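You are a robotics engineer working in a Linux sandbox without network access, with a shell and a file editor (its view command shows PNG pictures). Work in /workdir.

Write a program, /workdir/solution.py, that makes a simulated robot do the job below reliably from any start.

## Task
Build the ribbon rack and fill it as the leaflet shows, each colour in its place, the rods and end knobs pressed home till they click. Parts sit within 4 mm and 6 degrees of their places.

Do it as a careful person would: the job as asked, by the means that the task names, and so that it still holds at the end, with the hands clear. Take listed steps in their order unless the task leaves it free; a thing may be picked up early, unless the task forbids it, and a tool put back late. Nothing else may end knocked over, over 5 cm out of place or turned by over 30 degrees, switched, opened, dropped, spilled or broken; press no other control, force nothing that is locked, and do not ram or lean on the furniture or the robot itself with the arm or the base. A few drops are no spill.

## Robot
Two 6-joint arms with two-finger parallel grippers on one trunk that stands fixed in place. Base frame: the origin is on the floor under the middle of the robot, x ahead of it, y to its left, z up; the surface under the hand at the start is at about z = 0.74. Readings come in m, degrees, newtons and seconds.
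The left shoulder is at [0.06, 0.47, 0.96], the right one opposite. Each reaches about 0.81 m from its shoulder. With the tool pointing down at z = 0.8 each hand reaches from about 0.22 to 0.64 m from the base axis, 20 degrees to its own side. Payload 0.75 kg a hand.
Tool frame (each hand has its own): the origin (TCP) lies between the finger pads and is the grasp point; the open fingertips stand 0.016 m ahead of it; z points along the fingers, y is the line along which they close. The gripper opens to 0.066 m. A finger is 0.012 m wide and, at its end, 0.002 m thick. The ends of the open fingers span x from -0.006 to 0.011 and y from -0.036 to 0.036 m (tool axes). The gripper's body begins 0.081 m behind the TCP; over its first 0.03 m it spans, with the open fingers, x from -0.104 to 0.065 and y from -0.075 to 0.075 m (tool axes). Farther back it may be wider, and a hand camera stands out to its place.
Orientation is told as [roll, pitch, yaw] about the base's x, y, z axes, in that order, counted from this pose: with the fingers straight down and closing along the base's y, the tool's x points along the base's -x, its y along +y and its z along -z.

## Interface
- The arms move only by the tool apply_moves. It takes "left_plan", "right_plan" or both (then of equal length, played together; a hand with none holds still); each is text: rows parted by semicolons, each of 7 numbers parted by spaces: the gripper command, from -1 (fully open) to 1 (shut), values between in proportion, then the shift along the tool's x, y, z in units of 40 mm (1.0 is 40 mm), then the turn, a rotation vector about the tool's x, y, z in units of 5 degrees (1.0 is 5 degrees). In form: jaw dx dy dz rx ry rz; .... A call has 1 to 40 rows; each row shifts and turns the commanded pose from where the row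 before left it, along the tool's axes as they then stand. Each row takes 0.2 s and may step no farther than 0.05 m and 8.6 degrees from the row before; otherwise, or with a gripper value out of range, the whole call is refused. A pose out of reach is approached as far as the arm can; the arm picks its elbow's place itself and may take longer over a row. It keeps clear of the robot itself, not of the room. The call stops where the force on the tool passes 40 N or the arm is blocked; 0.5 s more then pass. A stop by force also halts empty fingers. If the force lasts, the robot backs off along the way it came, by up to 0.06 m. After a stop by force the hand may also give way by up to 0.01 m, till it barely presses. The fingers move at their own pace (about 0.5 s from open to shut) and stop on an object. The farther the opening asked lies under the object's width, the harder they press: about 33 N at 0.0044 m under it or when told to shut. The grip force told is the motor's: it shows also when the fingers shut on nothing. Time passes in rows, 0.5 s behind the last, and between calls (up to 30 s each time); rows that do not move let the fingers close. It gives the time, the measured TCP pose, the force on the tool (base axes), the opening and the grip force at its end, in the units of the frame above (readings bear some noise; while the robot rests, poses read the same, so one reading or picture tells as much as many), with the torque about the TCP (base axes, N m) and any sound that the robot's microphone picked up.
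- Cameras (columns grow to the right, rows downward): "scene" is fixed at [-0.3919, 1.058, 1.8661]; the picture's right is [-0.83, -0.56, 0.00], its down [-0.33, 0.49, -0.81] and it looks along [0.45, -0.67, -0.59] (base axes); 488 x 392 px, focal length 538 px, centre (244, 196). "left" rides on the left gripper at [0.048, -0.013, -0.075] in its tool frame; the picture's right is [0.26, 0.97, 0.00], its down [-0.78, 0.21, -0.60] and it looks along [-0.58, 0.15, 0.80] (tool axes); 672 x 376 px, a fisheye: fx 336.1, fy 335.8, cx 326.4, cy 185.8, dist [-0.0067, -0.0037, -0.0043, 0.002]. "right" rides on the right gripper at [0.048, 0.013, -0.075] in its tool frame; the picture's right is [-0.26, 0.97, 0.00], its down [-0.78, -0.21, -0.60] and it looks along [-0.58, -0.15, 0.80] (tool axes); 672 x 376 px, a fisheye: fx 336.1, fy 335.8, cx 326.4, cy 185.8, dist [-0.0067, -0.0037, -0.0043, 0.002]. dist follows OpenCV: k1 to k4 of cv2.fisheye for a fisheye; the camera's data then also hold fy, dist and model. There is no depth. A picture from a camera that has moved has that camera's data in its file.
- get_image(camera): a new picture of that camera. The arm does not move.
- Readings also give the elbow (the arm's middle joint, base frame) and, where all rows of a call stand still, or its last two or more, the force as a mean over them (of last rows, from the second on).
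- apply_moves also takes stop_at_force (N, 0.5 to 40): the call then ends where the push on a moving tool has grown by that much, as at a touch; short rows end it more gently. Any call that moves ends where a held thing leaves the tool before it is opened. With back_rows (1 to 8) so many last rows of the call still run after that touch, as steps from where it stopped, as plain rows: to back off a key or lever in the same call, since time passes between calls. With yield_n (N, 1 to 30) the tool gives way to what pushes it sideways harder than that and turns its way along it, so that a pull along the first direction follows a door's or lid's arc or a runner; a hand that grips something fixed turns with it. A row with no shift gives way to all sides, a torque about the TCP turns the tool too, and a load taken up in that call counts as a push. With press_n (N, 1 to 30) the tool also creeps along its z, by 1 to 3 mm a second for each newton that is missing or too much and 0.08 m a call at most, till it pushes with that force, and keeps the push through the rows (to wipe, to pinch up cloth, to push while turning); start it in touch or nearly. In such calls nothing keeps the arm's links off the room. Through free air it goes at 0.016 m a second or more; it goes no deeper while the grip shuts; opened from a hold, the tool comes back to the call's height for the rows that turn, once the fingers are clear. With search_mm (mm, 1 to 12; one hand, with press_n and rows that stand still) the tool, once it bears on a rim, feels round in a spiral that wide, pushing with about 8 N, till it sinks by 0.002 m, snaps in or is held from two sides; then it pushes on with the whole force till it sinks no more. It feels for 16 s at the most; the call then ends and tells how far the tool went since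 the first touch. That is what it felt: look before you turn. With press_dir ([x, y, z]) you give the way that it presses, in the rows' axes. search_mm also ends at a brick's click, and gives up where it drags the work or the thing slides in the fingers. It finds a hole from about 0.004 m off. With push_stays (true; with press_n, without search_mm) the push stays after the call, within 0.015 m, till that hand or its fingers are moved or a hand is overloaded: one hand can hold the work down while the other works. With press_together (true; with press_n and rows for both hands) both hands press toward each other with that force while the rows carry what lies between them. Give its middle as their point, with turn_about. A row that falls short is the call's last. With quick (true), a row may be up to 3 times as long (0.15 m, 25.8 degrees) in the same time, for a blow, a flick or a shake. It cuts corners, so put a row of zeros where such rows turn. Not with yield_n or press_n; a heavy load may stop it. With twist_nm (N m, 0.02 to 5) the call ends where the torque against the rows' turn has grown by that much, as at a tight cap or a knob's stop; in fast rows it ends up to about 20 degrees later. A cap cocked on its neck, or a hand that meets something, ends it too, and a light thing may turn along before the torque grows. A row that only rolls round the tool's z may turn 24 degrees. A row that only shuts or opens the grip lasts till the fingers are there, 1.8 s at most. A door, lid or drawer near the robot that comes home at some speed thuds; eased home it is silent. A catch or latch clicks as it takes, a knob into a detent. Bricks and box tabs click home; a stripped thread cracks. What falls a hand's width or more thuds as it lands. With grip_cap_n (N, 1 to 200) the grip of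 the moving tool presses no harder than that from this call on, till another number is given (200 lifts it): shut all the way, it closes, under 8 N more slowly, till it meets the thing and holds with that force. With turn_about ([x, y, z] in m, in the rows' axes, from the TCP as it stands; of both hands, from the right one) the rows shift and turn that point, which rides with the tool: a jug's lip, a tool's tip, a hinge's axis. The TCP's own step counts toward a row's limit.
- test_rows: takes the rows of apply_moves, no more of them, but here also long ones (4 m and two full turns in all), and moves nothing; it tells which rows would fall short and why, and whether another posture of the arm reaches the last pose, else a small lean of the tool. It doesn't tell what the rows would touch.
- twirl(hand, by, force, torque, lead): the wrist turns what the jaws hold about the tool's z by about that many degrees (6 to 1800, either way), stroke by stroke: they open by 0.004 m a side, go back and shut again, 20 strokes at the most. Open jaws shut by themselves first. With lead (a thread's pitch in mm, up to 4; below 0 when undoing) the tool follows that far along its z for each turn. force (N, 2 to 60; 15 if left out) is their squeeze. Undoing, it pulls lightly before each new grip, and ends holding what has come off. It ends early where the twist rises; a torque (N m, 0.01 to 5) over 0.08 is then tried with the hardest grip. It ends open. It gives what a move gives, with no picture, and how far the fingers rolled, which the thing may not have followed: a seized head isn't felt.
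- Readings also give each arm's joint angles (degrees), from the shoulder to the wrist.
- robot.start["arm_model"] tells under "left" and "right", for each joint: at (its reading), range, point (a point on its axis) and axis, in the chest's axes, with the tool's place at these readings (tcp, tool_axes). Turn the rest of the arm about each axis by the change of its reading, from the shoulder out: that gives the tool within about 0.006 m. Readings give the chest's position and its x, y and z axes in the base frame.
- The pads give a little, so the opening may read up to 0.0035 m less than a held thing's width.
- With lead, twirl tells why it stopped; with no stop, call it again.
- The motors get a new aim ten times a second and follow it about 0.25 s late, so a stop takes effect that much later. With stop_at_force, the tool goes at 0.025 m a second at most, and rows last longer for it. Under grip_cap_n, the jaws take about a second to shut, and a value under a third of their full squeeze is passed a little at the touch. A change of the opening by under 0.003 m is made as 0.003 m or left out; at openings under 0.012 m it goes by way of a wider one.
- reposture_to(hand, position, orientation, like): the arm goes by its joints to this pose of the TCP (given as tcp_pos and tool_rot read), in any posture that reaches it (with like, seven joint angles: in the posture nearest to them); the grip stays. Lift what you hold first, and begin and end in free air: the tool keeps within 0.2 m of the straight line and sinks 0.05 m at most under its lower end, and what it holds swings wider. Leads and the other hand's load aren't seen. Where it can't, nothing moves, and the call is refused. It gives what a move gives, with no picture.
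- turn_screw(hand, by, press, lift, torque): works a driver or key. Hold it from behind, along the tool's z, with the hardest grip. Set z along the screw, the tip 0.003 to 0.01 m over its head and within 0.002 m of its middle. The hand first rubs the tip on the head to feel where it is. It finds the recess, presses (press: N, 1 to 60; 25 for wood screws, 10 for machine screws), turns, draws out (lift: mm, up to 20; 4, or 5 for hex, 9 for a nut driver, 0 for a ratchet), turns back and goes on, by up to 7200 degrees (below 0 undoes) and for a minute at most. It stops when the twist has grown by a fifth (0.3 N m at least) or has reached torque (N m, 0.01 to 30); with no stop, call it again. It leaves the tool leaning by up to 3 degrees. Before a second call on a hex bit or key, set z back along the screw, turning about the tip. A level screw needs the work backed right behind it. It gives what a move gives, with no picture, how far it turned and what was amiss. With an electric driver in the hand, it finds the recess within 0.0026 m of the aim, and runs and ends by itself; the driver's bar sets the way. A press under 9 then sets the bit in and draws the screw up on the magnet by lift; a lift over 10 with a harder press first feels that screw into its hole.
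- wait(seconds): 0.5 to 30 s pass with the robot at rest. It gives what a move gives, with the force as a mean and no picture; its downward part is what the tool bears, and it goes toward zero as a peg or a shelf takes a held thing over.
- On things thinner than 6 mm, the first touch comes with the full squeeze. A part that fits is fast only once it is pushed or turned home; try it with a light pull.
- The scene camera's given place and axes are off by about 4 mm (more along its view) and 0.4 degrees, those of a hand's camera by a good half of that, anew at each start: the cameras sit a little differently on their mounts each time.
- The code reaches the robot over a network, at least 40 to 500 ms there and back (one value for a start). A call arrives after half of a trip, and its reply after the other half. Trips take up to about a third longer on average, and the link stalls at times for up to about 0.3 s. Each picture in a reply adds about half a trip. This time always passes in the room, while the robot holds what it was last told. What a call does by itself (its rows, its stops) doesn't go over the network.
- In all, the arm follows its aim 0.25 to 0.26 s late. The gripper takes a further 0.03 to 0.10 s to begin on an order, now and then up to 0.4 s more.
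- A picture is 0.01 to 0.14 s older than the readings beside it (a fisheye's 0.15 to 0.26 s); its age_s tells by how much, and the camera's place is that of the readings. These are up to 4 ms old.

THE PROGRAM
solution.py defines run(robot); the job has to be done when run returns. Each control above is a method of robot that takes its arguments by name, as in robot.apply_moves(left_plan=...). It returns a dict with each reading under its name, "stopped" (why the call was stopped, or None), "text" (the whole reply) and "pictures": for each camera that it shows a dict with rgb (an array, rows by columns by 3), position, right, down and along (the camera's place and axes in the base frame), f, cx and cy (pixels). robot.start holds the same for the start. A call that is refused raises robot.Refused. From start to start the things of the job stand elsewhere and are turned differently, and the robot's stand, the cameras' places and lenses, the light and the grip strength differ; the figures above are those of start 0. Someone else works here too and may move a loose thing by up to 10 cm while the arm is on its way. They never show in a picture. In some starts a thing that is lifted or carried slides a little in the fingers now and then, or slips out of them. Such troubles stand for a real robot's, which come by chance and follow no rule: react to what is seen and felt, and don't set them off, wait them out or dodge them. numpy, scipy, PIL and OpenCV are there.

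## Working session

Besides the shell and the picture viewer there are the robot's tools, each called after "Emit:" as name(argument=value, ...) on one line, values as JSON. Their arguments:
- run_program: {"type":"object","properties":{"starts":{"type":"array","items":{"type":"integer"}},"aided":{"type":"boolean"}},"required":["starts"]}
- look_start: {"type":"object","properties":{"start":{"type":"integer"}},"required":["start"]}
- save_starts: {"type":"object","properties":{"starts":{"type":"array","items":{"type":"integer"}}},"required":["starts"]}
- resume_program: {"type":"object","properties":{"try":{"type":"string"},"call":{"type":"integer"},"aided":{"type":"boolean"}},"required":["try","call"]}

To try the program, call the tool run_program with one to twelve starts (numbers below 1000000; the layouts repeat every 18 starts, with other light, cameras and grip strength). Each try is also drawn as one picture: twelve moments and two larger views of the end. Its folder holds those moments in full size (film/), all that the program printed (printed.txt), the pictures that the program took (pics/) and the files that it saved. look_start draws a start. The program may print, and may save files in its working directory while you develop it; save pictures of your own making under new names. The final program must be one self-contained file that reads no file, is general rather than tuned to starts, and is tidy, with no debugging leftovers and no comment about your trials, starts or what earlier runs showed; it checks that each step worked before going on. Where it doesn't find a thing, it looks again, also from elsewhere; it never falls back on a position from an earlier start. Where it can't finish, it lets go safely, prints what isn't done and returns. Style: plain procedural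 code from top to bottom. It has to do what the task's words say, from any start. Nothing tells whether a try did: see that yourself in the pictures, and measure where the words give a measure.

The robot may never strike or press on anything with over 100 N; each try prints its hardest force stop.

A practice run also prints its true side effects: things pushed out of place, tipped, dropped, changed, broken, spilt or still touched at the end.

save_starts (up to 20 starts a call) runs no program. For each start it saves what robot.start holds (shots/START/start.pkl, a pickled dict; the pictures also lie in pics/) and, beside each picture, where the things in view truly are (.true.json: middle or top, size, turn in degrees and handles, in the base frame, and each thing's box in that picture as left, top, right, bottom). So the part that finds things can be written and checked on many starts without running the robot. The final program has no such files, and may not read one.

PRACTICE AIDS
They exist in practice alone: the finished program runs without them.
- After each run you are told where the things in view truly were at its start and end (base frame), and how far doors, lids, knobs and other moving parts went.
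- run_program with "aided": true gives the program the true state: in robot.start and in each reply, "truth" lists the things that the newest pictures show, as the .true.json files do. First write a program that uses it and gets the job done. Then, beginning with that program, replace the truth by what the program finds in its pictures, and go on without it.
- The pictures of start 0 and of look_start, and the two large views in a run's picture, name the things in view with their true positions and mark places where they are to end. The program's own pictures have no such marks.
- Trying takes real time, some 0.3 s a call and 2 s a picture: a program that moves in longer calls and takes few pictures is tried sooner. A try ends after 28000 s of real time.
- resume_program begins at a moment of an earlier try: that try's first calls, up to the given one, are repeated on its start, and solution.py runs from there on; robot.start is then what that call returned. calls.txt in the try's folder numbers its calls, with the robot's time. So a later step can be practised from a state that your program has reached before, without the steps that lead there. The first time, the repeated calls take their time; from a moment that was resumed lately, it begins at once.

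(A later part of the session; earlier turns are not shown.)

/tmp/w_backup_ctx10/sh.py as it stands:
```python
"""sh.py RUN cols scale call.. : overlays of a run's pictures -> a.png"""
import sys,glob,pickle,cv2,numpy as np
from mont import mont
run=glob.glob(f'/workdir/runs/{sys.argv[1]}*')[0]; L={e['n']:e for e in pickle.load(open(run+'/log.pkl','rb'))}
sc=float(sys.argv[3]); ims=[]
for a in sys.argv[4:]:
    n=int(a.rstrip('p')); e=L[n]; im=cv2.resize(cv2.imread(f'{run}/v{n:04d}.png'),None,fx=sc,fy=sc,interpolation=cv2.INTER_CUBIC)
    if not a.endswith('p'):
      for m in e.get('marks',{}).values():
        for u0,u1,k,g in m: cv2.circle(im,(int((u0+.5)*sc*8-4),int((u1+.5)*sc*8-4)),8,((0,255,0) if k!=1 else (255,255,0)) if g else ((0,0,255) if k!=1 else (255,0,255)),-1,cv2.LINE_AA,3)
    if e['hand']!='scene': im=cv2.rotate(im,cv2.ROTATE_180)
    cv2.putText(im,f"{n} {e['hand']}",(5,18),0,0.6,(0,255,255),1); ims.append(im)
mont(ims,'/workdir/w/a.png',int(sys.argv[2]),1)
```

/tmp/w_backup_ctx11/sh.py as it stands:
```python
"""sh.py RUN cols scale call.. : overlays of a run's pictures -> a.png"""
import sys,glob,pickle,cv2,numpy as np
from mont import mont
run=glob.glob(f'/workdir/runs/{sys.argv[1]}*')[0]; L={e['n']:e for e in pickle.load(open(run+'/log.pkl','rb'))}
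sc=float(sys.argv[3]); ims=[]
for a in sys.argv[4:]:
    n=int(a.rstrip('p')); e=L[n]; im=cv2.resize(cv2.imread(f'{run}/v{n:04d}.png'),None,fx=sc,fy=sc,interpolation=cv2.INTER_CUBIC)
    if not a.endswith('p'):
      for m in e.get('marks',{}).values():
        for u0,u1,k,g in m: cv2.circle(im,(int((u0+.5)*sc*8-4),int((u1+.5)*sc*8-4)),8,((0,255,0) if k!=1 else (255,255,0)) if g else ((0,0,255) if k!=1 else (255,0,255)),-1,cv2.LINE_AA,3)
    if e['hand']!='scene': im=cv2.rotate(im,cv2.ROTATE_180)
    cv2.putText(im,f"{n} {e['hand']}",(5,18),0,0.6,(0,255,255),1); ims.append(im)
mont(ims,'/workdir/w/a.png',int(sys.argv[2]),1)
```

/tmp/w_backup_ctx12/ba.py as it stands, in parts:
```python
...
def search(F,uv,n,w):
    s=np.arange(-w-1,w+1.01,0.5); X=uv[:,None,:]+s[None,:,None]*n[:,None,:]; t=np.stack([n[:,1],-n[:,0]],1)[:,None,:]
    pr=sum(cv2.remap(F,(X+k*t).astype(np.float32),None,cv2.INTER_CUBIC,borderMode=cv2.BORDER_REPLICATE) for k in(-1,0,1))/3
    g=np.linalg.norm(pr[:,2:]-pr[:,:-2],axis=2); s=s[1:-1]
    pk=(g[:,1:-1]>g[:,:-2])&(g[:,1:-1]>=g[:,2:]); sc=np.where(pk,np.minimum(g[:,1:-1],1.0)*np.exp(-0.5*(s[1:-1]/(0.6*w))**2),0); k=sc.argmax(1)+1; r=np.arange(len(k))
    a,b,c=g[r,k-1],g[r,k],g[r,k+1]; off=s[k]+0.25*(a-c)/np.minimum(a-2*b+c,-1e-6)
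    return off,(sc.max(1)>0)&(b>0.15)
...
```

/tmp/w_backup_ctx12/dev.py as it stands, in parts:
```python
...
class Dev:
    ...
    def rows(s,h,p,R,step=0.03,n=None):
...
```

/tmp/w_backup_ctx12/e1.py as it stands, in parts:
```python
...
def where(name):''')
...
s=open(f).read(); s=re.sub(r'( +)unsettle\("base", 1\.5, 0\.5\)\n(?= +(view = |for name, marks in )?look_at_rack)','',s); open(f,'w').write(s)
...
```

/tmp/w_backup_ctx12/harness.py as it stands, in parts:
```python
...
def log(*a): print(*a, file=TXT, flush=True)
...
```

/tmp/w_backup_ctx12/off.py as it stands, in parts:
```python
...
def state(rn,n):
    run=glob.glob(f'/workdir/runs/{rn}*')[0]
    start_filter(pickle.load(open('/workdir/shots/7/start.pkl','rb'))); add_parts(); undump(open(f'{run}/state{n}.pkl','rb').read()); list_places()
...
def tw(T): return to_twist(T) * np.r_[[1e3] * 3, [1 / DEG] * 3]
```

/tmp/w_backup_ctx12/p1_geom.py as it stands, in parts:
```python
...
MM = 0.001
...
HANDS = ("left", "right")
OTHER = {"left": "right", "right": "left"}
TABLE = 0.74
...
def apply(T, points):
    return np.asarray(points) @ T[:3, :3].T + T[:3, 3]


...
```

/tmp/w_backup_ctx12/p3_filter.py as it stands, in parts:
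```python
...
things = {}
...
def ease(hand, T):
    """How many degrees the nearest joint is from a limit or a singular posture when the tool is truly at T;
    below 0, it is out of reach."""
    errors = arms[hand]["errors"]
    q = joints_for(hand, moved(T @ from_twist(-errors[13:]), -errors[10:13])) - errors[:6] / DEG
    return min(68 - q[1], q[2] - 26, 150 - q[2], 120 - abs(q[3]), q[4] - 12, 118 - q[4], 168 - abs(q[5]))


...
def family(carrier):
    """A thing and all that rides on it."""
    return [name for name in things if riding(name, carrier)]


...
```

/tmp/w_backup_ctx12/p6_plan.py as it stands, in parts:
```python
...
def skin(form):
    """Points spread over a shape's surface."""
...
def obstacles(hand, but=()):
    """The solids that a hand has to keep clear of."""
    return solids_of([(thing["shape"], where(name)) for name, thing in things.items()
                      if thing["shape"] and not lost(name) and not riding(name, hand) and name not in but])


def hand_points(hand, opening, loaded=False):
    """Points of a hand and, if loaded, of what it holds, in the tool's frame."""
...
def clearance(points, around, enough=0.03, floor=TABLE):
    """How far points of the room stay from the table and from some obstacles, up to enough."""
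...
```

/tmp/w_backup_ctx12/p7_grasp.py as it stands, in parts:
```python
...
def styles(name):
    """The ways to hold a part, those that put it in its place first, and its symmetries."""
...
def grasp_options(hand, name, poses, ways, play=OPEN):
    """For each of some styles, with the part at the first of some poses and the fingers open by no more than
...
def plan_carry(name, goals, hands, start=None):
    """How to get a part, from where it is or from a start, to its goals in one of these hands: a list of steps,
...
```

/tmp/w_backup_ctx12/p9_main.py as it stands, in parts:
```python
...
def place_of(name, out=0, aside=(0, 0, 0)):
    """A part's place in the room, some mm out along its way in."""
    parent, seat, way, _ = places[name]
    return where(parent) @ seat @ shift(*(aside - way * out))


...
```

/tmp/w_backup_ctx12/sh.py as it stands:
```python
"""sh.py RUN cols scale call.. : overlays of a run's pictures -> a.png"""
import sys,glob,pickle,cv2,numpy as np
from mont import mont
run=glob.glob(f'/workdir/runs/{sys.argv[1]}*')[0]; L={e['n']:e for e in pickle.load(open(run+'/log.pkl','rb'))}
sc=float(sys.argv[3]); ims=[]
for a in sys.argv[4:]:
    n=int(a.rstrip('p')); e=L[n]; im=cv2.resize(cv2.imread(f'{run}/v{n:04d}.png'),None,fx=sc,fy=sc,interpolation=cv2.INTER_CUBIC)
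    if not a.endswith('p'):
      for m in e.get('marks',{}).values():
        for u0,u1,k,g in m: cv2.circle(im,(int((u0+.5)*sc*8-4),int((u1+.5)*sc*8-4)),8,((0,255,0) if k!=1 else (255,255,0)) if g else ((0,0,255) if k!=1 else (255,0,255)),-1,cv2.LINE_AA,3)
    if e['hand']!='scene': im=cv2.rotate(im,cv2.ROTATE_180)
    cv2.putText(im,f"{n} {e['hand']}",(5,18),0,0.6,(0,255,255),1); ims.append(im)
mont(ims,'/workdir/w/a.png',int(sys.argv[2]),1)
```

```bash
cd /workdir && f=runs/030_start291/log.txt; a=$(grep -n "== based" $f | cut -d: -f1); b=$(grep -n "== done upright" $f | cut -d: -f1); sed -n "${a},${b}p" $f | grep -vE "^  #[0-9]+ [lr] see" | cut -c1-190
```

```text
== based call 46
step left upright merit 0.59 G [ 13.   0.  89.   0. 155.   0.] q [ 24.  13. 119. -22.  27.  41.]
  #47 l t86 n15 at [437. 328. 922.] err [ 1.6 -2.4  5.4 -0.3 -0.5  0.1] F [0.5, -0.4, 2.7] gap 44.7 g 0.1
  #49 l t88 n3 at [454. 331. 880.] err [ 0.6  1.1  0.3 -0.2  0.1  0.2] F [-3.4, 2.4, 1.3] gap 44.7 g 0.0
  #51 l t90 n3 at [464. 328. 859.] err [ 0.4 -1.2  0.7 -0.2  0.1  0.1] F [-4.0, 1.3, 0.5] gap 44.7 g 0.0
  #52 l t91 n0 at [466. 328. 859.] err  F [-4.8, 0.7, 1.0] gap 17.7 g 32.5
  #53 l t93 n4 at [466. 328. 898.] err [-0.3  0.3 -1.3 -0.1  0.1  0.4] F [-0.2, 0.2, -6.2] gap 17.7 g 33.0
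== held upright call 53
  #54 r t96 n7 at [ 327. -172.  932.] err [-1.9 -0.3  1.1 -0.   0.1  0. ] F [0.7, 0.6, 1.9] gap 66.0 g 0.0
  #56 l t99 n9 at [439.  21. 912.] err [ 4.1 -1.5 -3.4 -0.1  0.1  0.1] F [-4.6, 7.1, -4.2] gap 17.7 g 33.3
  #59 l t101 n3 at [429.  25. 883.] err [-4.   1.7 -4.4  0.7 -0.   0. ] F [2.5, -2.7, -1.3] gap 17.7 g 32.7
  #62 l t102 n1 at [429.  24. 883.] err [-4.5  0.4 -4.   0.6  0.2 -0.4] F [-1.6, 2.2, -3.2] gap 17.7 g 32.9
  #65 l t104 n1 at [431.  25. 886.] err [-2.4  0.9 -1.   0.2  0.4  0.1] F [-4.1, 5.9, -4.0] gap 17.7 g 33.2
  #68 l t106 n1 at [433.  24. 887.] err [-0.9  0.5 -0.6  0.2  0.   0.1] F [-1.6, 1.0, -2.3] gap 17.7 g 33.3
   lined up upright [-0.8  0.6  0. ] [-1.8  0.  -0.6  0.   0.2 -0. ] hold [  50.5    0.6   74.8    0.1 -154.8    0.7]
  #71 l t108 n4 at [433.  25. 880.] err [-0.5  1.4  4.3 -0.1 -0.3 -0.1] F [0.4, -0.1, 0.2] gap 17.7 g 33.3
   entered upright 4.5 0.7 [-2.2  1.3 21.6 -0.2 -0.1 -0.1]
  #74 l t112 n14 at [433.  26. 880.] err [ 0.1  1.9  5.  -0.5  0.  -0.1] F [-3.8, 5.6, -2.7] gap 17.7 g 33.2
   wiggled upright [-1.8  1.4  0. ] [-3.4  1.5 22.2 -0.9  0.7 -0.2]
  #77 l t114 n3 at [431.  28. 895.] err [-1.2  1.4  1.2 -0.1  0.4  0.1] F [-0.3, 0.5, -6.2] gap 17.7 g 32.9
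  #78 l t115 n1 at [432.  24. 891.] err [-1.4 -0.   3.8 -0.4  0.1  0.1] F [-5.0, 6.8, -3.1] gap 17.7 g 33.2
  #81 l t117 n1 at [433.  24. 891.] err [-0.1  0.5  3.6 -0.4 -0.1  0.1] F [-1.8, 3.1, -1.5] gap 17.7 g 33.4
   lined up upright [-0.8  0.6  0. ] [-0.9 -0.5  3.3 -0.5 -0.1  0.1] hold [  51.4    0.1   74.2    0.3 -154.1    0.1]
  #84 l t119 n5 at [434.  24. 879.] err [ 0.6  0.4  2.9 -0.5 -0.3  0.2] F [-0.2, 0.8, 2.9] gap 17.7 g 33.3
   entered upright 4.5 2.0 [-0.6  0.4 20.3 -0.5 -0.3  0.1]
  #87 l t123 n14 at [433.  24. 879.] err [ 0.6  0.1  4.9 -0.4 -0.3 -0.1] F [-2.5, 6.4, -1.0] gap 17.7 g 32.6
   wiggled upright [-1.8  1.4  0. ] [-1.4  0.3 20.9 -0.6 -0.1 -0. ]
  #90 l t125 n4 at [432.  26. 892.] err [-0.1  2.1 -2.6  0.4  0.   0.3] F [0.9, 0.4, -5.7] gap 17.7 g 32.8
  #91 l t126 n1 at [431.  23. 889.] err [-0.5 -0.8  2.3 -0.3 -0.1 -0.1] F [-2.3, 4.8, -1.5] gap 17.7 g 32.9
   lined up upright [-2.   0.6  0. ] [-1.  -2.1  1.9 -0.4 -0.2 -0. ] hold [  51.9   -0.1   73.8    0.2 -153.6   -0.1]
  #94 l t129 n5 at [432.  24. 879.] err [ 0.3  0.3  3.3 -0.7 -0.3  0.1] F [-1.3, 2.9, 2.0] gap 17.7 g 33.2
   entered upright 4.5 1.4 [-3.3  0.3 20.9 -0.5  0.8  0.3]
  #97 l t133 n14 at [432.  24. 877.] err [-0.5  0.2  2.6  0.   0.1  0.1] F [-4.4, 7.4, -1.9] gap 17.7 g 33.6
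   wiggled upright [-1.8  1.5  0. ] [-5.5  0.4 19.7 -0.3  2.2  0.1]
  #100 l t135 n2 at [435.  23. 875.] err [ 2.6  0.1  3.3 -0.3 -0.2 -0.1] F [3.0, -2.1, 2.7] gap 17.7 g 32.9
   entered upright 8.5 4.5 [-3.7  0.2 17.8 -0.   3.9 -0. ]
  #103 l t139 n14 at [431.  25. 873.] err [-0.   0.1  1.4 -0.2  0.1  0.1] F [-2.9, 6.0, -2.2] gap 17.7 g 33.4
   wiggled upright [-1.8  1.5  0. ] [-10.    0.4  16.7  -0.3   5.9   0. ]
  #106 l t141 n5 at [435.  22. 868.] err [ 3.6 -1.  13.7 -0.3 -1.3 -0.2] F [-2.2, 1.7, 11.7] gap 17.7 g 33.2
   seated upright [-8.5 -0.4 14.7  0.1  8.2 -0. ]
  #109 l t146 n14 at [430.  25. 870.] err [ 0.8  0.5  3.3 -0.3  0.  -0.1] F [-3.5, 6.8, 0.8] gap 17.7 g 33.4
   wiggled upright [-1.7  1.5  0. ] [-11.4   0.2  15.9  -0.8   7.1  -0.2]
  #112 l t149 n5 at [428.  27. 888.] err [ 0.3  2.1 -1.7  0.1  0.   0.1] F [0.7, -0.4, -6.4] gap 17.7 g 33.0
TROUBLE upright the upright stops short of its place
  #113 l t152 n11 at [ 299.  360. 1031.] err [-1.5  0.4  1.4  0.2 -0.1  0.2] F [3.3, -3.0, -1.0] gap 17.7 g 33.0
  #114 r t155 n7 at [ 302. -362. 1030.] err [ 1.9 -1.9  0.2  0.4 -0.4 -0.1] F [1.4, 1.5, -1.1] gap 66.0 g 0.0
  #115 r t157 n5 at [ 295. -174. 1012.] err [ 1.4 -2.5  0.6  0.1  0.1 -0.1] F [-3.1, -4.7, -1.2] gap 66.0 g 0.2
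  #117 r t159 n4 at [270. -95. 970.] err [ 0.1  0.3 -1.2 -0.1 -0.   0.1] F [-2.8, -5.3, -1.8] gap 66.0 g 0.1
  #119 l t163 n11 at [561. 431. 876.] err [ 0.7  3.3 -2.   0.2 -0.  -0.1] F [-4.5, -1.4, -0.5] gap 17.7 g 32.4
  #120 l t165 n6 at [560. 428. 849.] err [ 0.2  0.4  1.4  0.  -0.3  0.1] F [-0.4, 2.2, 1.3] gap 17.7 g 32.7
  #121 l t166 n0 at [560. 428. 848.] err  F [0.1, 0.8, 1.7] gap 28.6 g 0.1
  #122 l t168 n4 at [530. 456. 874.] err [-0.7 -1.  -1.8 -0.3  0.1 -0.2] F [5.1, 0.2, -2.3] gap 28.6 g 0.0
TROUBLE upright there is no way to hold the upright for its place
  #123 l t172 n13 at [ 300.  362. 1031.] err [ 0.4  1.7  0.8  0.  -0.2 -0.1] F [4.8, -0.9, 1.2] gap 28.6 g 0.1
  #124 r t174 n8 at [ 298. -360. 1030.] err [-1.7 -0.2 -0.5  0.   0.3  0.1] F [4.2, 2.4, 0.9] gap 66.0 g 0.1
  #125 r t176 n5 at [ 294. -171. 1012.] err [ 0.4  0.4 -0.1  0.1  0.1  0.1] F [-3.8, -5.0, -2.3] gap 66.0 g 0.1
  #127 r t178 n5 at [272. -94. 972.] err [1.6 1.  0.8 0.  0.  0.1] F [-2.9, -6.0, -2.1] gap 66.0 g 0.0
  #129 r t180 n4 at [ 309. -150.  971.] err [-1.9 -0.5  0.1  0.1 -0.1 -0.1] F [3.8, 5.0, 0.6] gap 66.0 g 0.1
  #131 l t184 n8 at [299.  99. 942.] err [-0.8  1.   2.6 -0.  -0.1 -0.2] F [-2.9, 3.5, 0.2] gap 65.7 g 0.0
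  #133 l t188 n10 at [ 402.  389. 1006.] err [ 1.4 -1.7  0.3 -0.  -0.3 -0.4] F [2.1, -2.1, -2.5] gap 65.7 g 0.0
  #135 l t192 n4 at [428. 466. 967.] err [ 1.2 -0.   1.7  0.  -0.2  0.3] F [1.3, -1.3, 2.3] gap 65.7 g 0.1
step left upright merit 0.89 G [ 13.   0.  89.   0. 155.   0.] q [ -2.  28.  96.  27.  42. -65.]
  #137 l t197 n5 at [543. 444. 910.] err [-0.1  0.4 -0.7  0.1 -0.  -0. ] F [-4.6, 0.0, 0.2] gap 44.7 g 0.1
  #139 l t198 n3 at [556. 433. 873.] err [ 0.4  0.5 -0.7  0.2  0.1  0. ] F [-5.1, -0.5, 0.9] gap 44.7 g 0.0
  #141 l t200 n3 at [562. 426. 850.] err [-0.8  0.2 -1.2 -0.1  0.1 -0. ] F [-5.4, 0.5, 1.0] gap 44.7 g 0.1
  #142 l t202 n0 at [563. 425. 851.] err  F [-2.8, 2.0, 3.2] gap 17.5 g 33.4
  #143 l t204 n4 at [563. 426. 889.] err [ 0.6  0.8 -1.7  0.2  0.3 -0. ] F [0.0, 0.0, -6.3] gap 17.5 g 33.2
== held upright call 143
  #144 r t206 n4 at [ 329. -171.  932.] err [ 1.   0.3  1.4 -0.1 -0.1  0.3] F [4.2, 4.0, 0.3] gap 66.0 g 0.1
  #146 l t210 n16 at [430.  24. 914.] err [-2.9  1.6  0.2 -0.1 -0.  -0.2] F [-0.5, 0.9, 0.2] gap 17.5 g 33.1
  #149 l t212 n3 at [430.  23. 887.] err [-0.6  0.   1.1  0.1 -0.3  0.2] F [1.0, -1.3, -0.4] gap 17.5 g 32.9
   lined up upright [-0.8  0.6  0. ] [-1.5 -0.3 -0.2  0.1 -0.3  0.1] hold [  48.6    0.6   74.5    0.3 -154.9    0.6]
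  #152 l t214 n4 at [433.  23. 877.] err [ 1.2 -0.2  2.3 -0.2 -0.2  0. ] F [-0.8, 2.4, 3.5] gap 17.5 g 33.1
   entered upright 4.5 2.8 [-0.2  0.6 19.5 -0.2  0.  -0. ]
  #155 l t216 n2 at [433.  23. 871.] err [ 1.1  0.5  0.1  0.3 -0.1  0. ] F [-3.3, 5.8, -1.9] gap 17.5 g 32.8
   entered upright 8.5 8.6 [-0.   0.6 13.7  0.1  0.1 -0. ]
  #158 l t218 n5 at [434.  22. 858.] err [ 1.8 -0.4  3.9  0.3 -0.4 -0.1] F [-3.4, 4.1, 4.6] gap 17.5 g 33.0
   seated upright [ 0.4  0.5  0.9  0.4  0.3 -0.1]
  #161 l t220 n0 at [433.  21. 856.] err  F [-1.4, 2.1, 2.4] gap 28.6 g 0.1
  #162 l t222 n4 at [415.  24. 902.] err [ 2.5 -1.2  1.1 -0.1  0.   0.3] F [4.9, -7.0, -2.0] gap 28.6 g 0.0
   placed upright 127/0.94 [ 0.3  0.7  0.3 -0.1  0.2 -0.2] base [392.2 -46.7 768.1   0.1  -0.   -9.9]
== done upright call 163
```

```bash
cd /workdir && cat > w/t50.py <<'E'
import glob,re,sys,numpy as np
kind=sys.argv[1]; rows=[]
for f in sorted(glob.glob('runs/02[6-9]*/log.txt')+glob.glob('runs/03*/log.txt')):
    L=[l for l in open(f).read().split('\n') if re.match(r'\s+(lined up|entered|wiggled|seated) '+kind,l)]
    for i,l in enumerate(L):
        if 'lined up' in l and i+1<len(L):
            a=re.findall(r'\[([^\]]*)\]',l); aside=[float(x) for x in a[0].split()]; off=[float(x) for x in a[1].split()]
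            m=re.search(r'entered \D+(?: \d)? (4.5|8) (\S+) \[([^\]]*)\]',L[i+1])
            if not m: continue
            e=[float(x) for x in m.group(3).split()]
            j=i+1
            while j<len(L) and 'lined up' not in L[j]: j+=1
            last=[x for x in L[i+1:j] if 'entered' in x or 'wiggled' in x or 'seated' in x]
            again=j<len(L) and L[j].split('[')[0]==l.split('[')[0]
            rows.append((f[5:17],aside,off,float(m.group(2)),e,sum('wiggled' in x for x in last),again))
print(len(rows),'again',sum(r[6] for r in rows),'wiggled',sum(r[5]>0 for r in rows))
if len(sys.argv)>2:
  for r in sorted(rows,key=lambda r:r[4][0]): print(r[0],'aside',r[1][:2],'deep',r[3],'at',r[4][:2],r[4][3:],'W'*r[5],'AGAIN'*r[6])
E
python3 w/t50.py upright v; python3 w/t50.py rod;  python3 w/t50.py knob; python3 w/t50.py bar; python3 w/t50.py spool
```

```text
73 again 13 wiggled 15
026_start218 aside [0.7, -0.4] deep -0.2 at [-14.1, 0.2] [1.3, 0.4, 0.4]  
026_start218 aside [-0.5, -2.6] deep -4.2 at [-9.4, -4.4] [-1.5, 2.3, 0.6]  AGAIN
030_start291 aside [-2.0, 0.6] deep 1.4 at [-3.3, 0.3] [-0.5, 0.8, 0.3] WWW AGAIN
030_start291 aside [-0.8, 0.6] deep 0.7 at [-2.2, 1.3] [-0.2, -0.1, -0.1] W AGAIN
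029_start267 aside [-0.7, 0.7] deep 1.4 at [-1.0, -0.5] [-0.2, 0.1, 0.2] W 
027_start241 aside [-1.1, 0.0] deep 1.7 at [-0.9, 0.0] [-0.0, 0.4, 0.3]  
027_start237 aside [0.2, 0.6] deep 4.3 at [-0.8, 0.6] [0.0, -0.2, -0.0]  
028_start269 aside [-0.7, 0.7] deep 4.1 at [-0.8, 0.4] [-0.1, -0.2, -0.0]  
030_start293 aside [-0.9, 0.5] deep 2.5 at [-0.7, 0.5] [0.1, -0.1, 0.1]  
026_start217 aside [0.3, 0.8] deep 1.7 at [-0.6, 0.9] [-0.1, 0.1, -0.1]  
027_start246 aside [-0.9, -2.1] deep 4.7 at [-0.6, -0.0] [0.4, 0.4, 0.1]  
028_start258 aside [-0.8, 0.6] deep 3.6 at [-0.6, 0.6] [0.3, 0.0, 0.0]  
029_start262 aside [-0.8, 0.6] deep 2.0 at [-0.6, 0.3] [-0.3, -0.2, 0.1] W 
030_start291 aside [-0.8, 0.6] deep 2.0 at [-0.6, 0.4] [-0.5, -0.3, 0.1] W AGAIN
030_start292 aside [-0.8, 0.6] deep 5.3 at [-0.6, 0.7] [-0.3, -0.3, 0.0]  
027_start235 aside [1.6, -0.1] deep 5.8 at [-0.5, 0.5] [0.0, -0.1, -0.0]  
027_start245 aside [-2.3, 0.2] deep 2.3 at [-0.5, 0.3] [0.1, -0.0, 0.0]  
028_start254 aside [-0.8, 0.6] deep 4.2 at [-0.5, 0.6] [-0.1, -0.1, -0.1]  
028_start257 aside [-0.9, 0.5] deep 2.6 at [-0.5, 0.5] [0.1, 0.1, 0.2]  
028_start262 aside [-0.8, 0.6] deep 1.9 at [-0.5, 0.5] [-0.1, -0.3, 0.2] W 
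028_start266 aside [-0.6, 0.8] deep 1.8 at [-0.5, 0.6] [-0.2, -0.2, 0.0] W 
029_start274 aside [-0.8, 0.6] deep 2.6 at [-0.5, 0.4] [-0.1, -0.1, 0.1]  
029_start277 aside [-0.8, 0.7] deep 4.6 at [-0.5, 0.5] [-0.1, -0.2, -0.0]  
029_start281 aside [-0.7, 0.7] deep 2.3 at [-0.5, 0.2] [-0.0, -0.2, -0.0] W 
029_start283 aside [-0.8, 0.6] deep 3.4 at [-0.5, 0.5] [-0.3, -0.1, -0.1]  
029_start286 aside [-0.7, 0.7] deep 2.1 at [-0.5, 0.2] [-0.1, -0.2, 0.2] W 
030_start288 aside [-0.8, 0.6] deep 5.8 at [-0.5, 0.4] [-0.2, -0.3, -0.1]  
030_start294 aside [-0.8, 0.6] deep 4.5 at [-0.5, 0.8] [-0.0, -0.3, -0.0]  
030_start295 aside [-0.8, 0.6] deep 5.8 at [-0.5, 0.4] [-0.1, -0.2, -0.1]  
030_start297 aside [-0.8, 0.7] deep 3.8 at [-0.5, 0.5] [-0.1, -0.3, -0.1]  
026_start221 aside [-0.1, 1.3] deep 4.5 at [-0.4, 1.5] [0.1, -0.3, -0.1]  
027_start247 aside [-0.2, -0.1] deep 5.0 at [-0.4, 0.5] [0.2, -0.0, 0.1]  
027_start249 aside [-0.7, 0.7] deep 3.9 at [-0.4, 0.3] [0.0, 0.2, 0.1]  
028_start260 aside [-0.8, 0.6] deep 5.1 at [-0.4, 0.3] [-0.1, -0.0, 0.1]  
028_start264 aside [-0.7, 0.7] deep 4.5 at [-0.4, 0.5] [-0.1, -0.0, -0.1]  
029_start252 aside [-0.8, 0.6] deep 3.8 at [-0.4, 0.4] [-0.2, -0.2, -0.2]  
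029_start261 aside [-0.8, 0.7] deep 4.6 at [-0.4, 0.5] [-0.1, -0.1, -0.1]  
029_start269 aside [-0.7, 0.7] deep 2.5 at [-0.4, 0.5] [-0.2, -0.2, -0.1]  
030_start289 aside [-0.8, 0.6] deep 4.0 at [-0.4, 0.5] [-0.1, -0.1, 0.1]  
030_start290 aside [-0.7, 0.7] deep 5.2 at [-0.4, 0.6] [0.4, -0.1, -0.1]  
027_start250 aside [-1.5, 0.8] deep 2.4 at [-0.3, 0.2] [-0.1, 0.0, -0.2]  
030_start267 aside [-0.7, 0.7] deep 4.4 at [-0.3, 0.3] [0.0, -0.1, -0.0]  
026_start222 aside [0.1, 1.7] deep 5.3 at [-0.2, 1.3] [0.1, 0.2, -0.1]  
027_start236 aside [0.6, 0.6] deep 1.7 at [-0.2, -0.1] [0.1, -0.0, 0.1]  
027_start238 aside [-0.8, 0.3] deep 5.9 at [-0.2, 0.4] [0.0, 0.0, 0.0]  
028_start261 aside [-0.8, 0.6] deep 2.4 at [-0.2, 0.4] [-0.3, -0.1, 0.1] W 
029_start260 aside [-0.8, 0.6] deep 4.4 at [-0.2, 0.4] [0.1, 0.0, -0.0]  
030_start291 aside [-0.8, 0.6] deep 2.8 at [-0.2, 0.6] [-0.2, 0.0, -0.0]  
030_start303 aside [-0.7, 0.7] deep 3.1 at [-0.2, 0.2] [-0.3, -0.1, 0.1]  
027_start243 aside [0.2, 0.4] deep 5.3 at [-0.1, 0.5] [-0.1, -0.1, 0.0]  
026_start219 aside [1.1, -0.4] deep 4.1 at [-0.0, 1.1] [-0.1, 0.0, -0.1]  
027_start249 aside [0.5, -0.2] deep 1.7 at [0.0, -0.1] [0.4, -0.1, -0.1]  AGAIN
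026_start233 aside [-0.6, -0.5] deep 4.4 at [0.1, 1.3] [0.2, 0.1, -0.1]  
028_start255 aside [-0.8, 0.6] deep 2.4 at [0.1, 0.3] [-0.0, -0.4, 0.2] W 
030_start296 aside [-0.8, 0.6] deep 2.3 at [0.1, 0.2] [0.2, -0.2, 0.1] W 
026_start229 aside [0.3, 1.3] deep 3.9 at [0.2, 1.5] [0.2, -0.1, -0.2]  
027_start244 aside [0.4, 0.4] deep 2.0 at [0.2, 0.3] [0.0, -0.4, 0.2]  
029_start271 aside [-0.8, 0.6] deep 2.1 at [0.2, 0.1] [0.0, -0.3, -0.1] W 
026_start232 aside [-0.6, -0.4] deep 2.2 at [0.4, 1.1] [-0.0, -0.0, 0.1]  
027_start235 aside [-0.8, -0.7] deep 1.2 at [0.4, -0.0] [0.3, 0.0, 0.2]  AGAIN
028_start267 aside [-0.7, 0.7] deep 1.9 at [0.4, -0.1] [0.1, -0.1, 0.0] W 
026_start230 aside [1.2, 1.2] deep 5.2 at [0.5, 0.9] [0.1, -0.1, -0.1]  
028_start252 aside [-0.8, 0.6] deep 2.0 at [0.5, 0.2] [0.2, -0.3, 0.0] W 
026_start216 aside [-1.0, -0.1] deep 2.2 at [0.6, 1.3] [-0.1, 0.0, -0.3]  AGAIN
026_start216 aside [0.1, 0.1] deep 4.9 at [0.6, 1.6] [0.2, -0.0, -0.0]  
026_start224 aside [-0.8, 2.4] deep 2.6 at [0.6, 1.7] [0.2, -0.4, -0.1]  
026_start233 aside [-0.5, -0.4] deep 1.4 at [0.6, 1.2] [0.1, 0.0, -0.2]  AGAIN
027_start235 aside [-0.4, -1.1] deep 1.1 at [0.6, -0.1] [0.2, -0.0, -0.1]  AGAIN
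027_start245 aside [0.3, -0.5] deep 1.3 at [0.6, 0.1] [-0.0, -0.1, -0.1]  AGAIN
026_start220 aside [0.6, -0.7] deep 1.8 at [1.3, 0.3] [-0.1, -0.0, -0.2]  
026_start218 aside [-0.1, 0.6] deep -4.5 at [1.5, 0.9] [0.5, 3.3, 0.3]  AGAIN
026_start218 aside [0.3, -0.0] deep -5.7 at [1.7, 0.5] [0.6, 0.8, 0.4]  AGAIN
026_start218 aside [2.0, -0.6] deep -9.6 at [7.0, -2.5] [0.0, -0.1, -0.1]  AGAIN
235 again 60 wiggled 22
291 again 133 wiggled 48
172 again 127 wiggled 7
519 again 12 wiggled 6
```

```bash
cd /workdir && grep -E "==|step|TROUBLE|STOP|GIVEN" runs/030_start296/log.txt | tail -19 | cut -c1-170; for s in 288 290; do grep -nE "slide|TROUBLE|based" runs/030_start$s/log.txt | head; done; grep -B8 -m1 -A3 "slide" runs/030_start288/log.txt | cut -c1-150 | tail -5;  grep -A7 -m1 "slide" runs/030_start290/log.txt | cut -c1-150
```

```text
step right knob 1 merit 0.7 G [ -9. -11.   2. -89.  39. -24.] q [  45.   24.   77.   35.   54. -119.]
== held knob 1 call 434
== done knob 1 call 476
step left knob 2 merit 0.71 G [ -0.   4.  12. 107. 107. -34.] q [  12.   30.  118.   52.   46. -133.]
step right knob 2 merit 0.69 G [  10.  -10.    4.   59. -116. -102.] q [ 40.  21.  97.  86.  45. -56.]
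== held knob 2 call 493
== done knob 2 call 519
step left knob 3 merit 0.57 G [ -0.   8.  11.  98.  98. -45.] q [  14.   36.  117.   70.   54. -146.]
TROUBLE knob 3 the knob 3 is not where it was
step left knob 3 merit 0.59 G [ -0.   8.  11.  98.  98. -45.] q [   9.   37.  114.   61.   58. -145.]
step right knob 3 merit 0.69 G [ -9. -10.   5. -94.  54.  -8.] q [ 45.  23.  78.  36.  53. -98.]
== held knob 3 call 548
== done knob 3 call 590
TROUBLE bar there is no way to hold the bar for its place
step left bar merit 0.25 G [-14.  21.   0. -78.  54. -54.] q [  16.   16.  144.   52.   29. -157.]
step right bar merit 0.33 G [  0.  59.   8. 106. 106. -35.] q [  41.   25.   71.   29.   60. -129.]
== held bar call 617
== done bar call 637
== end call 644
31:   slide left 9 of 9 [-11.  97.   0.   0. 150.   0.]
45:== based call 32
31:   slide right 32 of 46 [ 16.  97.   0.   0. 165.   0.]
42:   slide right 36 of 47 [ -9.  97.   0.   0. 165.   0.]
79:   slide left 8 of 8 [ 16.  97.   0.   0. 165.   0.]
98:== based call 72
== surveyed call 21
   slide left 9 of 9 [-11.  97.   0.   0. 150.   0.]
  #22 r t42 n5 at [ 299. -359. 1031.] err [-1.   0.6  0.7 -0.   0.2  0. ] F [5.2, 2.2, 2.1] gap 66.0 g 0.0
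  #23 l t45 n10 at [463. -14. 840.] err [-0.7  0.  -0.4 -0.3  0.2 -0. ] F [-5.1, 9.4, 0.7] gap 33.0 g 0.1
  #24 l see mat:28/1.00 base:131/0.98 rod1:57/0.91 rod2:43/0.91 rod3:7/0.86 s9:16/0.81
   slide right 32 of 46 [ 16.  97.   0.   0. 165.   0.]
  #22 l t40 n7 at [ 302.  358. 1029.] err [ 2.1 -1.7 -1.4 -0.1 -0.1 -0.3] F [2.0, -1.0, -2.4] gap 66.0 g 0.0
  #23 r t45 n19 at [ 446. -114.  837.] err [ 1.  -1.6 -2.7 -0.2  0.3 -0.1] F [-8.1, -6.3, 0.4] gap 33.0 g 0.0
  #24 r see mat:13/0.92 tray:24/1.00 base:165/0.95 bar:8/1.00 s5:63/1.00 s6:2/1.00
  #25 r t47 n3 at [ 453. -112.  794.] err [ 0.8 -0.6 -1.5  0.   0.2 -0.3] F [-7.9, -6.2, 2.3] gap 33.0 g 0.0
  #26 r see tray:24/1.00 base:193/0.12 s5:12/1.00
  #27 r t53 n19 at [ 342. -138. 1009.] err [ 0.6 -1.4 -2.2 -0.1 -0.3  0. ] F [4.6, 4.1, 0.9] gap 66.0 g 0.1
  #28 r see mat:26/0.92 tray:48/0.96 base:176/0.02 up:38/0.97 rod1:25/0.96 rod2:26/0.88 rod3:26/0.88 knob3:9/1.00 s5:30/1.00 s6:18/1.00 s7:8/1.00 s9:2
```

```bash
cd /workdir/w && cat off.py ed.py; sed -n 100,142p p2_shapes.py; grep -n "def ease" -A16 p3_filter.py p1_geom.py
```

```text
import sys,pickle,time,os; os.environ['OPENBLAS_NUM_THREADS']='1'; sys.path.insert(0,'/workdir/w')
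from mont import mont
import glob
exec(compile(''.join(open(f).read() for f in sorted(glob.glob('/workdir/w/p[1-9]_*.py'))),'core','exec'))
np.set_printoptions(precision=2,suppress=True,linewidth=170)
def overlay(view,sc=2,text=''):
    im=cv2.resize(np.clip(view['image'][:,:,::-1],0,255).astype(np.uint8),None,fx=sc,fy=sc,interpolation=cv2.INTER_CUBIC)
    for m in view['marks'].values():
        for u0,u1,k,g in m:
            cv2.circle(im,(int((u0+.5)*sc*8-4),int((u1+.5)*sc*8-4)),9,((0,255,0) if k!=1 else (255,255,0)) if g else ((0,0,255) if k!=1 else (255,0,255)),-1,cv2.LINE_AA,3)
    im=cv2.rotate(im,cv2.ROTATE_180); cv2.putText(im,text,(5,18),0,0.6,(0,255,255),1); return im
def sup(view): return ' '.join(f"{n.replace('finger','f').replace('spool ','s').replace(' ','')}:{c:.0f}/{s:.2f}" for n,m in view['marks'].items() for c,s in [support(m)])
class Geo:
    """collects edge residuals and solves for offsets of faces"""
    def __init__(s): s.rows=[]; s.cols={}
    def add(s,v,width=6):
        names=[n for n in v['marks'] if seen(v,n)]
        if not names: return
        e=visible_edges(v,names); eye=v['hand']+' eye'
        off,sc=edge_candidates(v,e,names,np.full(len(e['kind']),float(width)))
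        sl=edge_slopes(v,e,[on(eye,n) for n in names])[1][:,:3]*MM
        for i in range(len(sc)):
            n=names[e['thing'][i]]
            if 'finger' in n or sc[i,0]<0.3 or sc[i,1]>0.7*sc[i,0]: continue
            E=things[n]['shape']['edges']; p=e['local'][i]; d=np.linalg.norm(E[:,:3]-p,axis=1); k=d.argmin(); p=p/MM; kind=n.split()[0]; row={}
            def radial():
                if kind=='bar': c=np.array([0,np.sign(p[1])*50,p[2]])
                elif kind=='upright': c=min([np.array([x,p[1],z]) for x,z in ROD_HOLES],key=lambda c:np.linalg.norm(c-p))
                elif kind=='base': c=np.array([BAR_X,BAR_Y+np.sign(p[1]-BAR_Y)*BAR_LEGS,0])
                else: c=np.array([0,p[1],0])
                return c,unit(p-c),np.linalg.norm(p-c)
            if d[k]<1e-7: faces=[E[k,6:9],E[k,9:12]]
            else: faces=[None]
            for j,f in enumerate(faces):
                c,u,r=radial()
                if f is None or (j==1 and abs(abs(f@u)-1)<1e-4 and r<30 and (kind in('rod','knob','spool') or r<6)):
                    row[kind,'r',round(r,1)]=sl[i]@u
                    if kind in('upright','base'):
                        for a in ((0,2) if kind=='upright' else (0,1)): row[kind,'hole%.0f,%.0f'%(c[0],c[1]),'xyz'[a]]=sl[i][a]
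                else:
                    g=f*np.sign(f[abs(f).argmax()]); row[kind,str(g.round(1)+0),round(g@p,1)]=sl[i]@g
            s.rows.append((row,off[i,0]))
    def solve(s,only=None):
        keys=sorted({k for r,_ in s.rows for k in r},key=str); ix={k:i for i,k in enumerate(keys)}
        A=np.zeros((len(s.rows),len(keys))); b=np.array([o for _,o in s.rows])
        for i,(r,_) in enumerate(s.rows):
            for k,x in r.items(): A[i,ix[k]]=x
        x=np.zeros(len(keys))
        for c in (5,3,2,1,.6,.6):
            w=1/(1+((b-A@x)/c)**2)**2; H=A.T@(A*w[:,None])+np.eye(len(keys))*0.3; x=np.linalg.solve(H,A.T@(w*b))
        sd=np.sqrt(np.diag(np.linalg.inv(H))); last=None
        for k,d,e in zip(keys,x,sd):
            if e<0.6 and (not only or k[0] in only):
                if k[0]!=last: print('\n'+k[0],end=': '); last=k[0]
                print(k[1],k[2],'%+.2f'%d,end=' | ')
        print()
import zlib,types
def undump(b):
    T, A, W = pickle.loads(b)
    new = np.concatenate([np.r_[things[n]['at']] for n in T] + [np.r_[arms[h]['at']] for h in A]); old = np.concatenate([np.r_[t.pop('at')] for t in list(T.values()) + list(A.values())])
    C = np.zeros_like(world['cov']); C[np.ix_(new, new)] = W['cov'][np.ix_(old, old)]; W['cov'] = C
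    for n, t in T.items():
        c = t.pop('colour'); things[n].update(t)
        if c and things[n]['shape']: things[n]['shape']['colour'] = c
    for h in A: arms[h].update(A[h])
    world.update(W)
def log(*a): print(*a)
def mark(t): pass
def state(rn,n):
    run=glob.glob(f'/workdir/runs/{rn}*')[0]
    start_filter(pickle.load(open('/workdir/shots/7/start.pkl','rb'))); add_parts(); undump(open(f'{run}/state{n}.pkl','rb').read()); list_places()
_logs={}
def runlog(rn):
    run=glob.glob(f'/workdir/runs/{rn}*')[0]
    if run not in _logs: _logs[run]={e['n']:e for e in pickle.load(open(run+'/log.pkl','rb'))}
    return run,_logs[run]
def load(rn,n):
    "the filter as it was at picture n of a run, and the view"
    run,L=runlog(rn); e=L[n]
    start_filter(pickle.load(open('/workdir/shots/7/start.pkl','rb'))); add_parts(); undump(zlib.decompress(e['state']))
    p=dict(e['picture']); p['rgb']=cv2.imread(f'{run}/v{n:04d}.png')[:,:,::-1]
    return make_view(e['hand'],p)
def tw(T): return to_twist(T) * np.r_[[1e3] * 3, [1 / DEG] * 3]
def sub(f,a,b,n=1):
    s=open(f).read(); assert s.count(a)>=1,(f,a); assert n==0 or s.count(a)==1,('many',f,a); open(f,'w').write(s.replace(a,b))
def between(f,a,b,new):
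    s=open(f).read(); i=s.index(a); j=s.index(b,i) if b else len(s); open(f,'w').write(s[:i]+new+s[j:])

def base_shape():
    x, y, height = BASE_SIZE
    rim = np.array([(-45.9, 64.7, 0), (74.0, 64.7, 0), (74.0, 84.6, 0), (-45.9, 84.6, 0)])
    marks = [straight_edge(rim[i], rim[(i + 1) % 4], Z, wall, HOLLOW) for i, wall in enumerate((Y, -X, -Y, X))]
    marks += [round_edge([BAR_X, BAR_Y + s * BAR_LEGS, -0.5], Z, 3.2, HOLLOW) for s in (-1, 1)]
    return shape("beech", [block((-x, x), (-y, y), (FEET - height, 0), (OUTLINE, CREASE, None), 6)], marks)


def upright_shape():
    plate = prism([(-99.7, 0), (99.7, 0), (99.7, 141.2), (50.7, 141.2), (-99.7, 69.6)], 1, -UPRIGHT_HALF, UPRIGHT_HALF,
                  (CREASE, CREASE, OUTLINE))
    plate["edges"] = [rows[(rows[:, 2] > 0) | (abs(rows[:, 0]) > 61 * MM)] for rows in plate["edges"]]
    tenon = block((-59.8, 59.8), (-UPRIGHT_HALF, UPRIGHT_HALF), (-TENON, 0), (OUTLINE, None, OUTLINE))
    holes = [round_edge([x, -UPRIGHT_HALF, z], -Y, 5.0, HOLLOW) for x, z in ROD_HOLES]
    return shape("walnut", [plate, tenon], holes)


def rod_shape(end):
    return shape("beech", [drum((0, 0, 0), Y, 0, PEG, 5.0, (None, OUTLINE)),
                           drum((0, 0, 0), Y, -COLLAR, 0, 10.95, (CREASE, CREASE)),
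                           drum((0, 0, 0), Y, TIP - end, -COLLAR, 6.0, (OUTLINE, None)),
                           drum((0, 0, 0), Y, -end, TIP - end, 3.95, (CREASE, None))])


def knob_shape():
    return shape("walnut", [drum((0, 0, 0), Y, -KNOB_HALF, KNOB_HALF, KNOB_RADIUS, (OUTLINE, OUTLINE))],
                 [round_edge([0, KNOB_HALF, 0], Y, 4.15, HOLLOW)], 2.1)


def spool_shape(colour):
    half = SPOOL_WIDTH / 2
    return shape(colour, [drum((0, 0, 0), Y, -half, half, SPOOL_RADIUS, (CREASE, CREASE), False)],
                 [round_edge([0, s * half, 0], s * Y, 7.9, HOLLOW) for s in (-1, 1)])


def bar_shape():
    beam = block((-6.9, 6.9), (-63.8, 63.8), (-7.1, 7.1), (OUTLINE, OUTLINE, OUTLINE), 3)
    legs = [drum((0, s * BAR_LEGS, 0), Z, -BAR_SHOULDER, -7, 5.9, (OUTLINE, None)) for s in (-1, 1)]
    pegs = [drum((0, s * BAR_LEGS, 0), Z, 0.5 - BAR_FOOT, -BAR_SHOULDER, 2.9, (OUTLINE, None)) for s in (-1, 1)]
    return shape("walnut", [beam] + legs + pegs, rounding=2.8)


p3_filter.py:68:def ease(hand, T):
p3_filter.py-69-    """How many degrees the nearest joint is from a limit or a singular posture when the tool is truly at T;
p3_filter.py-70-    below 0, it is out of reach."""
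p3_filter.py-71-    errors = arms[hand]["errors"]
p3_filter.py-72-    q = joints_for(hand, moved(T @ from_twist(-errors[13:]), -errors[10:13])) - errors[:6] / DEG
p3_filter.py-73-    return min(68 - q[1], q[2] - 26, 150 - q[2], 120 - abs(q[3]), q[4] - 12, 118 - q[4], 168 - abs(q[5]))
p3_filter.py-74-
p3_filter.py-75-
p3_filter.py-76-def where(name):
p3_filter.py-77-    if name is None:
p3_filter.py-78-        return np.eye(4)
p3_filter.py-79-    return (arms[name]["tool"] if name in HANDS else where(things[name]["parent"])) @ things[name]["pose"]
p3_filter.py-80-
p3_filter.py-81-
p3_filter.py-82-def on(parent, name):
p3_filter.py-83-    """A thing's pose in another thing's frame."""
p3_filter.py-84-    return inverse(where(parent)) @ where(name)
```

```bash
cd /workdir/w && cat > t51.py <<'E'
from off import *
rn,n=sys.argv[1],int(sys.argv[2]); state(rn,n)
print(tw(where('bar')), things['bar']['parent'], 'lowest', (apply(where('bar'),skin(things['bar']['shape']))[:,2].min()-TABLE)/MM, where('bar')[:3,:3])
for hand in HANDS:
    for k,o in enumerate(grasp_options(hand,'bar',[where('bar')],styles('bar')[0])):
        T=where('bar')@o['grasp']; pts=hand_points(hand,o['opening']); around=obstacles(hand,family(OTHER[hand]))
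        if T[2,2]<-0.2 and ease(hand,T)>0: print(hand,k,'%.2f'%o['merit'],'ease %.0f'%ease(hand,T),'clear %.1f'%(clearance(apply(T,pts),around)/MM),'table %.1f'%((apply(T,pts)[:,2].min()-TABLE)/MM),tw(o['grasp']).round())
t=time.time(); print([(s[0],round(s[1]['merit'],2)) for s in plan_carry('bar',[place_of('bar'),place_of('bar',47)],['right'])[0]],time.time()-t)
E
python3 t51.py 030_start296 590; python3 sh.py 030_start296 2 1.3 $(grep -A22 "TROUBLE bar" ../runs/030_start296/log.txt | grep -E " see " | grep -oE "#[0-9]+" | tr -d '#' | uniq | sed -n '3,6p'); grep -A40 "TROUBLE bar" ../runs/030_start296/log.txt | cut -c1-150 | head -36
```

```text
[ 299.04  339.02  758.14 -123.94   36.3    81.51] None lowest 0.8073710038988269 [[ 0.36 -0.61 -0.71]
 [-0.12 -0.78  0.61]
 [-0.93 -0.13 -0.35]]
left 25 -0.76 ease 3 clear 2.9 table 2.9 [-10.  19.   0. -84.  39. -39.]
left 26 -0.61 ease 2 clear 4.3 table 6.3 [-13.  17.   0. -84.  39. -39.]
left 35 -0.01 ease 1 clear 1.6 table 10.5 [-11. -25.   0. -78.  54. -54.]
[] 0.36043357849121094
TROUBLE bar there is no way to hold the bar for its place
  #591 l t1221 n15 at [ 301.  360. 1031.] err [ 0.8  0.4  0.9  0.2 -0.1  0.1] F [4.4, -1.5, 0.7] gap 0.0 g 26.2
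  #592 r t1227 n16 at [ 300. -361. 1030.] err [-0.4 -1.1 -0.4 -0.1 -0.1 -0.5] F [3.7, 1.4, 0.7] gap 0.0 g 25.7
  #593 r t1229 n5 at [ 315. -168. 1013.] err [ 0.3 -0.4  0.8  0.1  0.2 -0. ] F [-3.5, -4.7, -1.1] gap 66.0 g 0.0
  #594 r see mat:21/1.00 tray:99/1.00 base:92/0.85 up:41/1.00 knob1:24/1.00 knob2:20/0.95 knob3:18/1.00 s1:17/0.94 s2:10/0.90 s3:17/0.88 s4:17/0.82 s5
  #595 r t1232 n3 at [ 311. -120.  972.] err [ 0.5 -0.3  0.7  0.1  0.1  0.2] F [-2.0, -5.2, -1.5] gap 66.0 g 0.1
  #596 r see mat:10/1.00 tray:84/1.00 base:97/0.78 up:50/0.96 knob1:25/0.96 knob2:27/0.85 knob3:20/1.00 s1:19/0.84 s2:9/0.89 s3:19/1.00 s4:18/0.89 s5:
  #597 l t1235 n3 at [243. 369. 960.] err [-0.3 -0.3  0.2 -0.1 -0.1  0.1] F [0.4, 0.6, 0.5] gap 66.0 g 0.0
  #598 l see mat:108/1.00 base:13/0.92 bar:115/0.79 up:18/1.00
  #598 l see try bar 6 [ 293.  344.  752. -125.   40.   95.] mat:108/1.00 base:14/0.93 bar:114/0.93 up:18/1.00
  #599 l t1239 n5 at [294. 345. 864.] err [ 0.9 -0.5 -0.5 -0.3 -0.  -0.1] F [-2.7, 3.6, 0.7] gap 66.0 g 0.0
  #600 l see mat:85/1.00 bar:116/0.91
  #600 l see try bar 9 [ 292.  344.  752. -112.   33.  106.] mat:85/1.00 bar:117/0.95
step left bar merit 0.25 G [-14.  21.   0. -78.  54. -54.] q [  16.   16.  144.   52.   29. -157.]
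  #601 l t1245 n12 at [284. 352. 827.] err [-0.2  0.5  0.2  0.2  0.4 -0. ] F [3.8, -1.8, -0.8] gap 23.1 g 0.0
  #602 l see mat:56/1.00 base:25/0.72 bar:84/0.90 up:14/1.00
  #603 l t1248 n2 at [283. 335. 792.] err [ 0.4 -1.8  1.6 -0.1 -0.2 -0.1] F [-2.5, 1.0, 2.6] gap 23.1 g 0.1
  #604 l see mat:62/0.97 base:17/0.35 bar:92/0.89 up:7/1.00
  #605 l t1250 n3 at [282. 329. 767.] err [ 0.8 -0.3 -1.5 -0.1 -0.1  0.2] F [-2.3, 1.6, 2.7] gap 23.1 g 0.0
  #606 l t1252 n0 at [283. 329. 767.] err  F [-2.5, 2.1, 2.0] gap 12.9 g 33.5
  #607 l t1254 n4 at [283. 328. 806.] err [-0.1 -0.3 -1.4 -0.1  0.2 -0.2] F [-2.1, 0.2, -5.1] gap 12.9 g 33.0
step right bar merit 0.33 G [  0.  59.   8. 106. 106. -35.] q [  41.   25.   71.   29.   60. -129.]
  #608 r t1260 n18 at [ 425.  -74. 1070.] err [ 0.1  0.4  0.6  0.1 -0.2 -0.2] F [-6.3, -4.4, -3.0] gap 30.9 g 0.1
  #609 l t1264 n13 at [ 409.   -2. 1005.] err [-0.4  0.1 -0.1 -0.   0.2  0.2] F [-5.7, 3.7, 0.0] gap 12.9 g 33.0
  #610 l see tray:54/1.00 base:36/0.94 bar:64/1.00 up:98/0.98 knob2:11/1.00 knob3:12/0.83 s1:24/0.92 s3:29/0.97 s4:24/1.00 s5:28/0.96 s7:28/0.86 s10:2
  #611 r see mat:9/0.89 base:52/1.00 bar:74/0.96 up:30/1.00 rod1:2/0.00 knob1:22/0.91 s2:15/0.47 s3:6/1.00 s5:5/1.00 s6:17/0.94 s8:20/0.95 s9:7/1.00 s
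  #612 r t1267 n3 at [ 428.  -54. 1036.] err [-0.2 -0.3  0.3  0.2 -0.1  0.1] F [1.6, 0.9, 3.5] gap 30.9 g 0.0
  #613 r see f-1:77/0.83 mat:25/0.92 base:57/0.98 bar:85/0.95 up:38/1.00 rod1:2/0.00 knob1:26/0.92 s2:16/0.56 s3:8/1.00 s5:7/1.00 s6:18/0.89 s8:22/0.9
  #614 r t1270 n3 at [ 430.  -38. 1019.] err [ 1.   1.2  2.8  0.4 -0.3 -0.3] F [-1.2, -1.9, 1.1] gap 30.9 g 0.1
  #615 r t1272 n0 at [ 431.  -38. 1018.] err  F [-0.8, -1.7, 1.5] gap 13.3 g 33.1
  #616 l t1274 n0 at [ 410.   -1. 1005.] err  F [-0.2, 0.7, -0.5] gap 23.8 g 0.0
  #617 l t1276 n4 at [ 413.   45. 1026.] err [ 0.4  0.   0.2  0.2 -0.4 -0.3] F [4.5, -3.6, -0.9] gap 23.8 g 0.2
== held bar call 617
  #618 l t1280 n12 at [281. 121. 896.] err [-1.7 -0.  -0.2  0.   0.1 -0. ] F [0.1, -0.1, 1.8] gap 65.6 g 0.0
  #619 l see mat:6/1.00 tray:53/0.91 base:151/1.00 up:71/0.97 s2:23/0.87 s3:7/1.00 s4:20/1.00 s5:17/0.94 s6:21/1.00 s8:24/0.92 s9:23/0.65 s10:21/0.86 
  #620 r t1285 n14 at [ 307. -106.  842.] err [-0.6 -1.3 -2.6 -0.4  0.2  0.2] F [-1.2, -1.4, 1.7] gap 12.9 g 32.9
```

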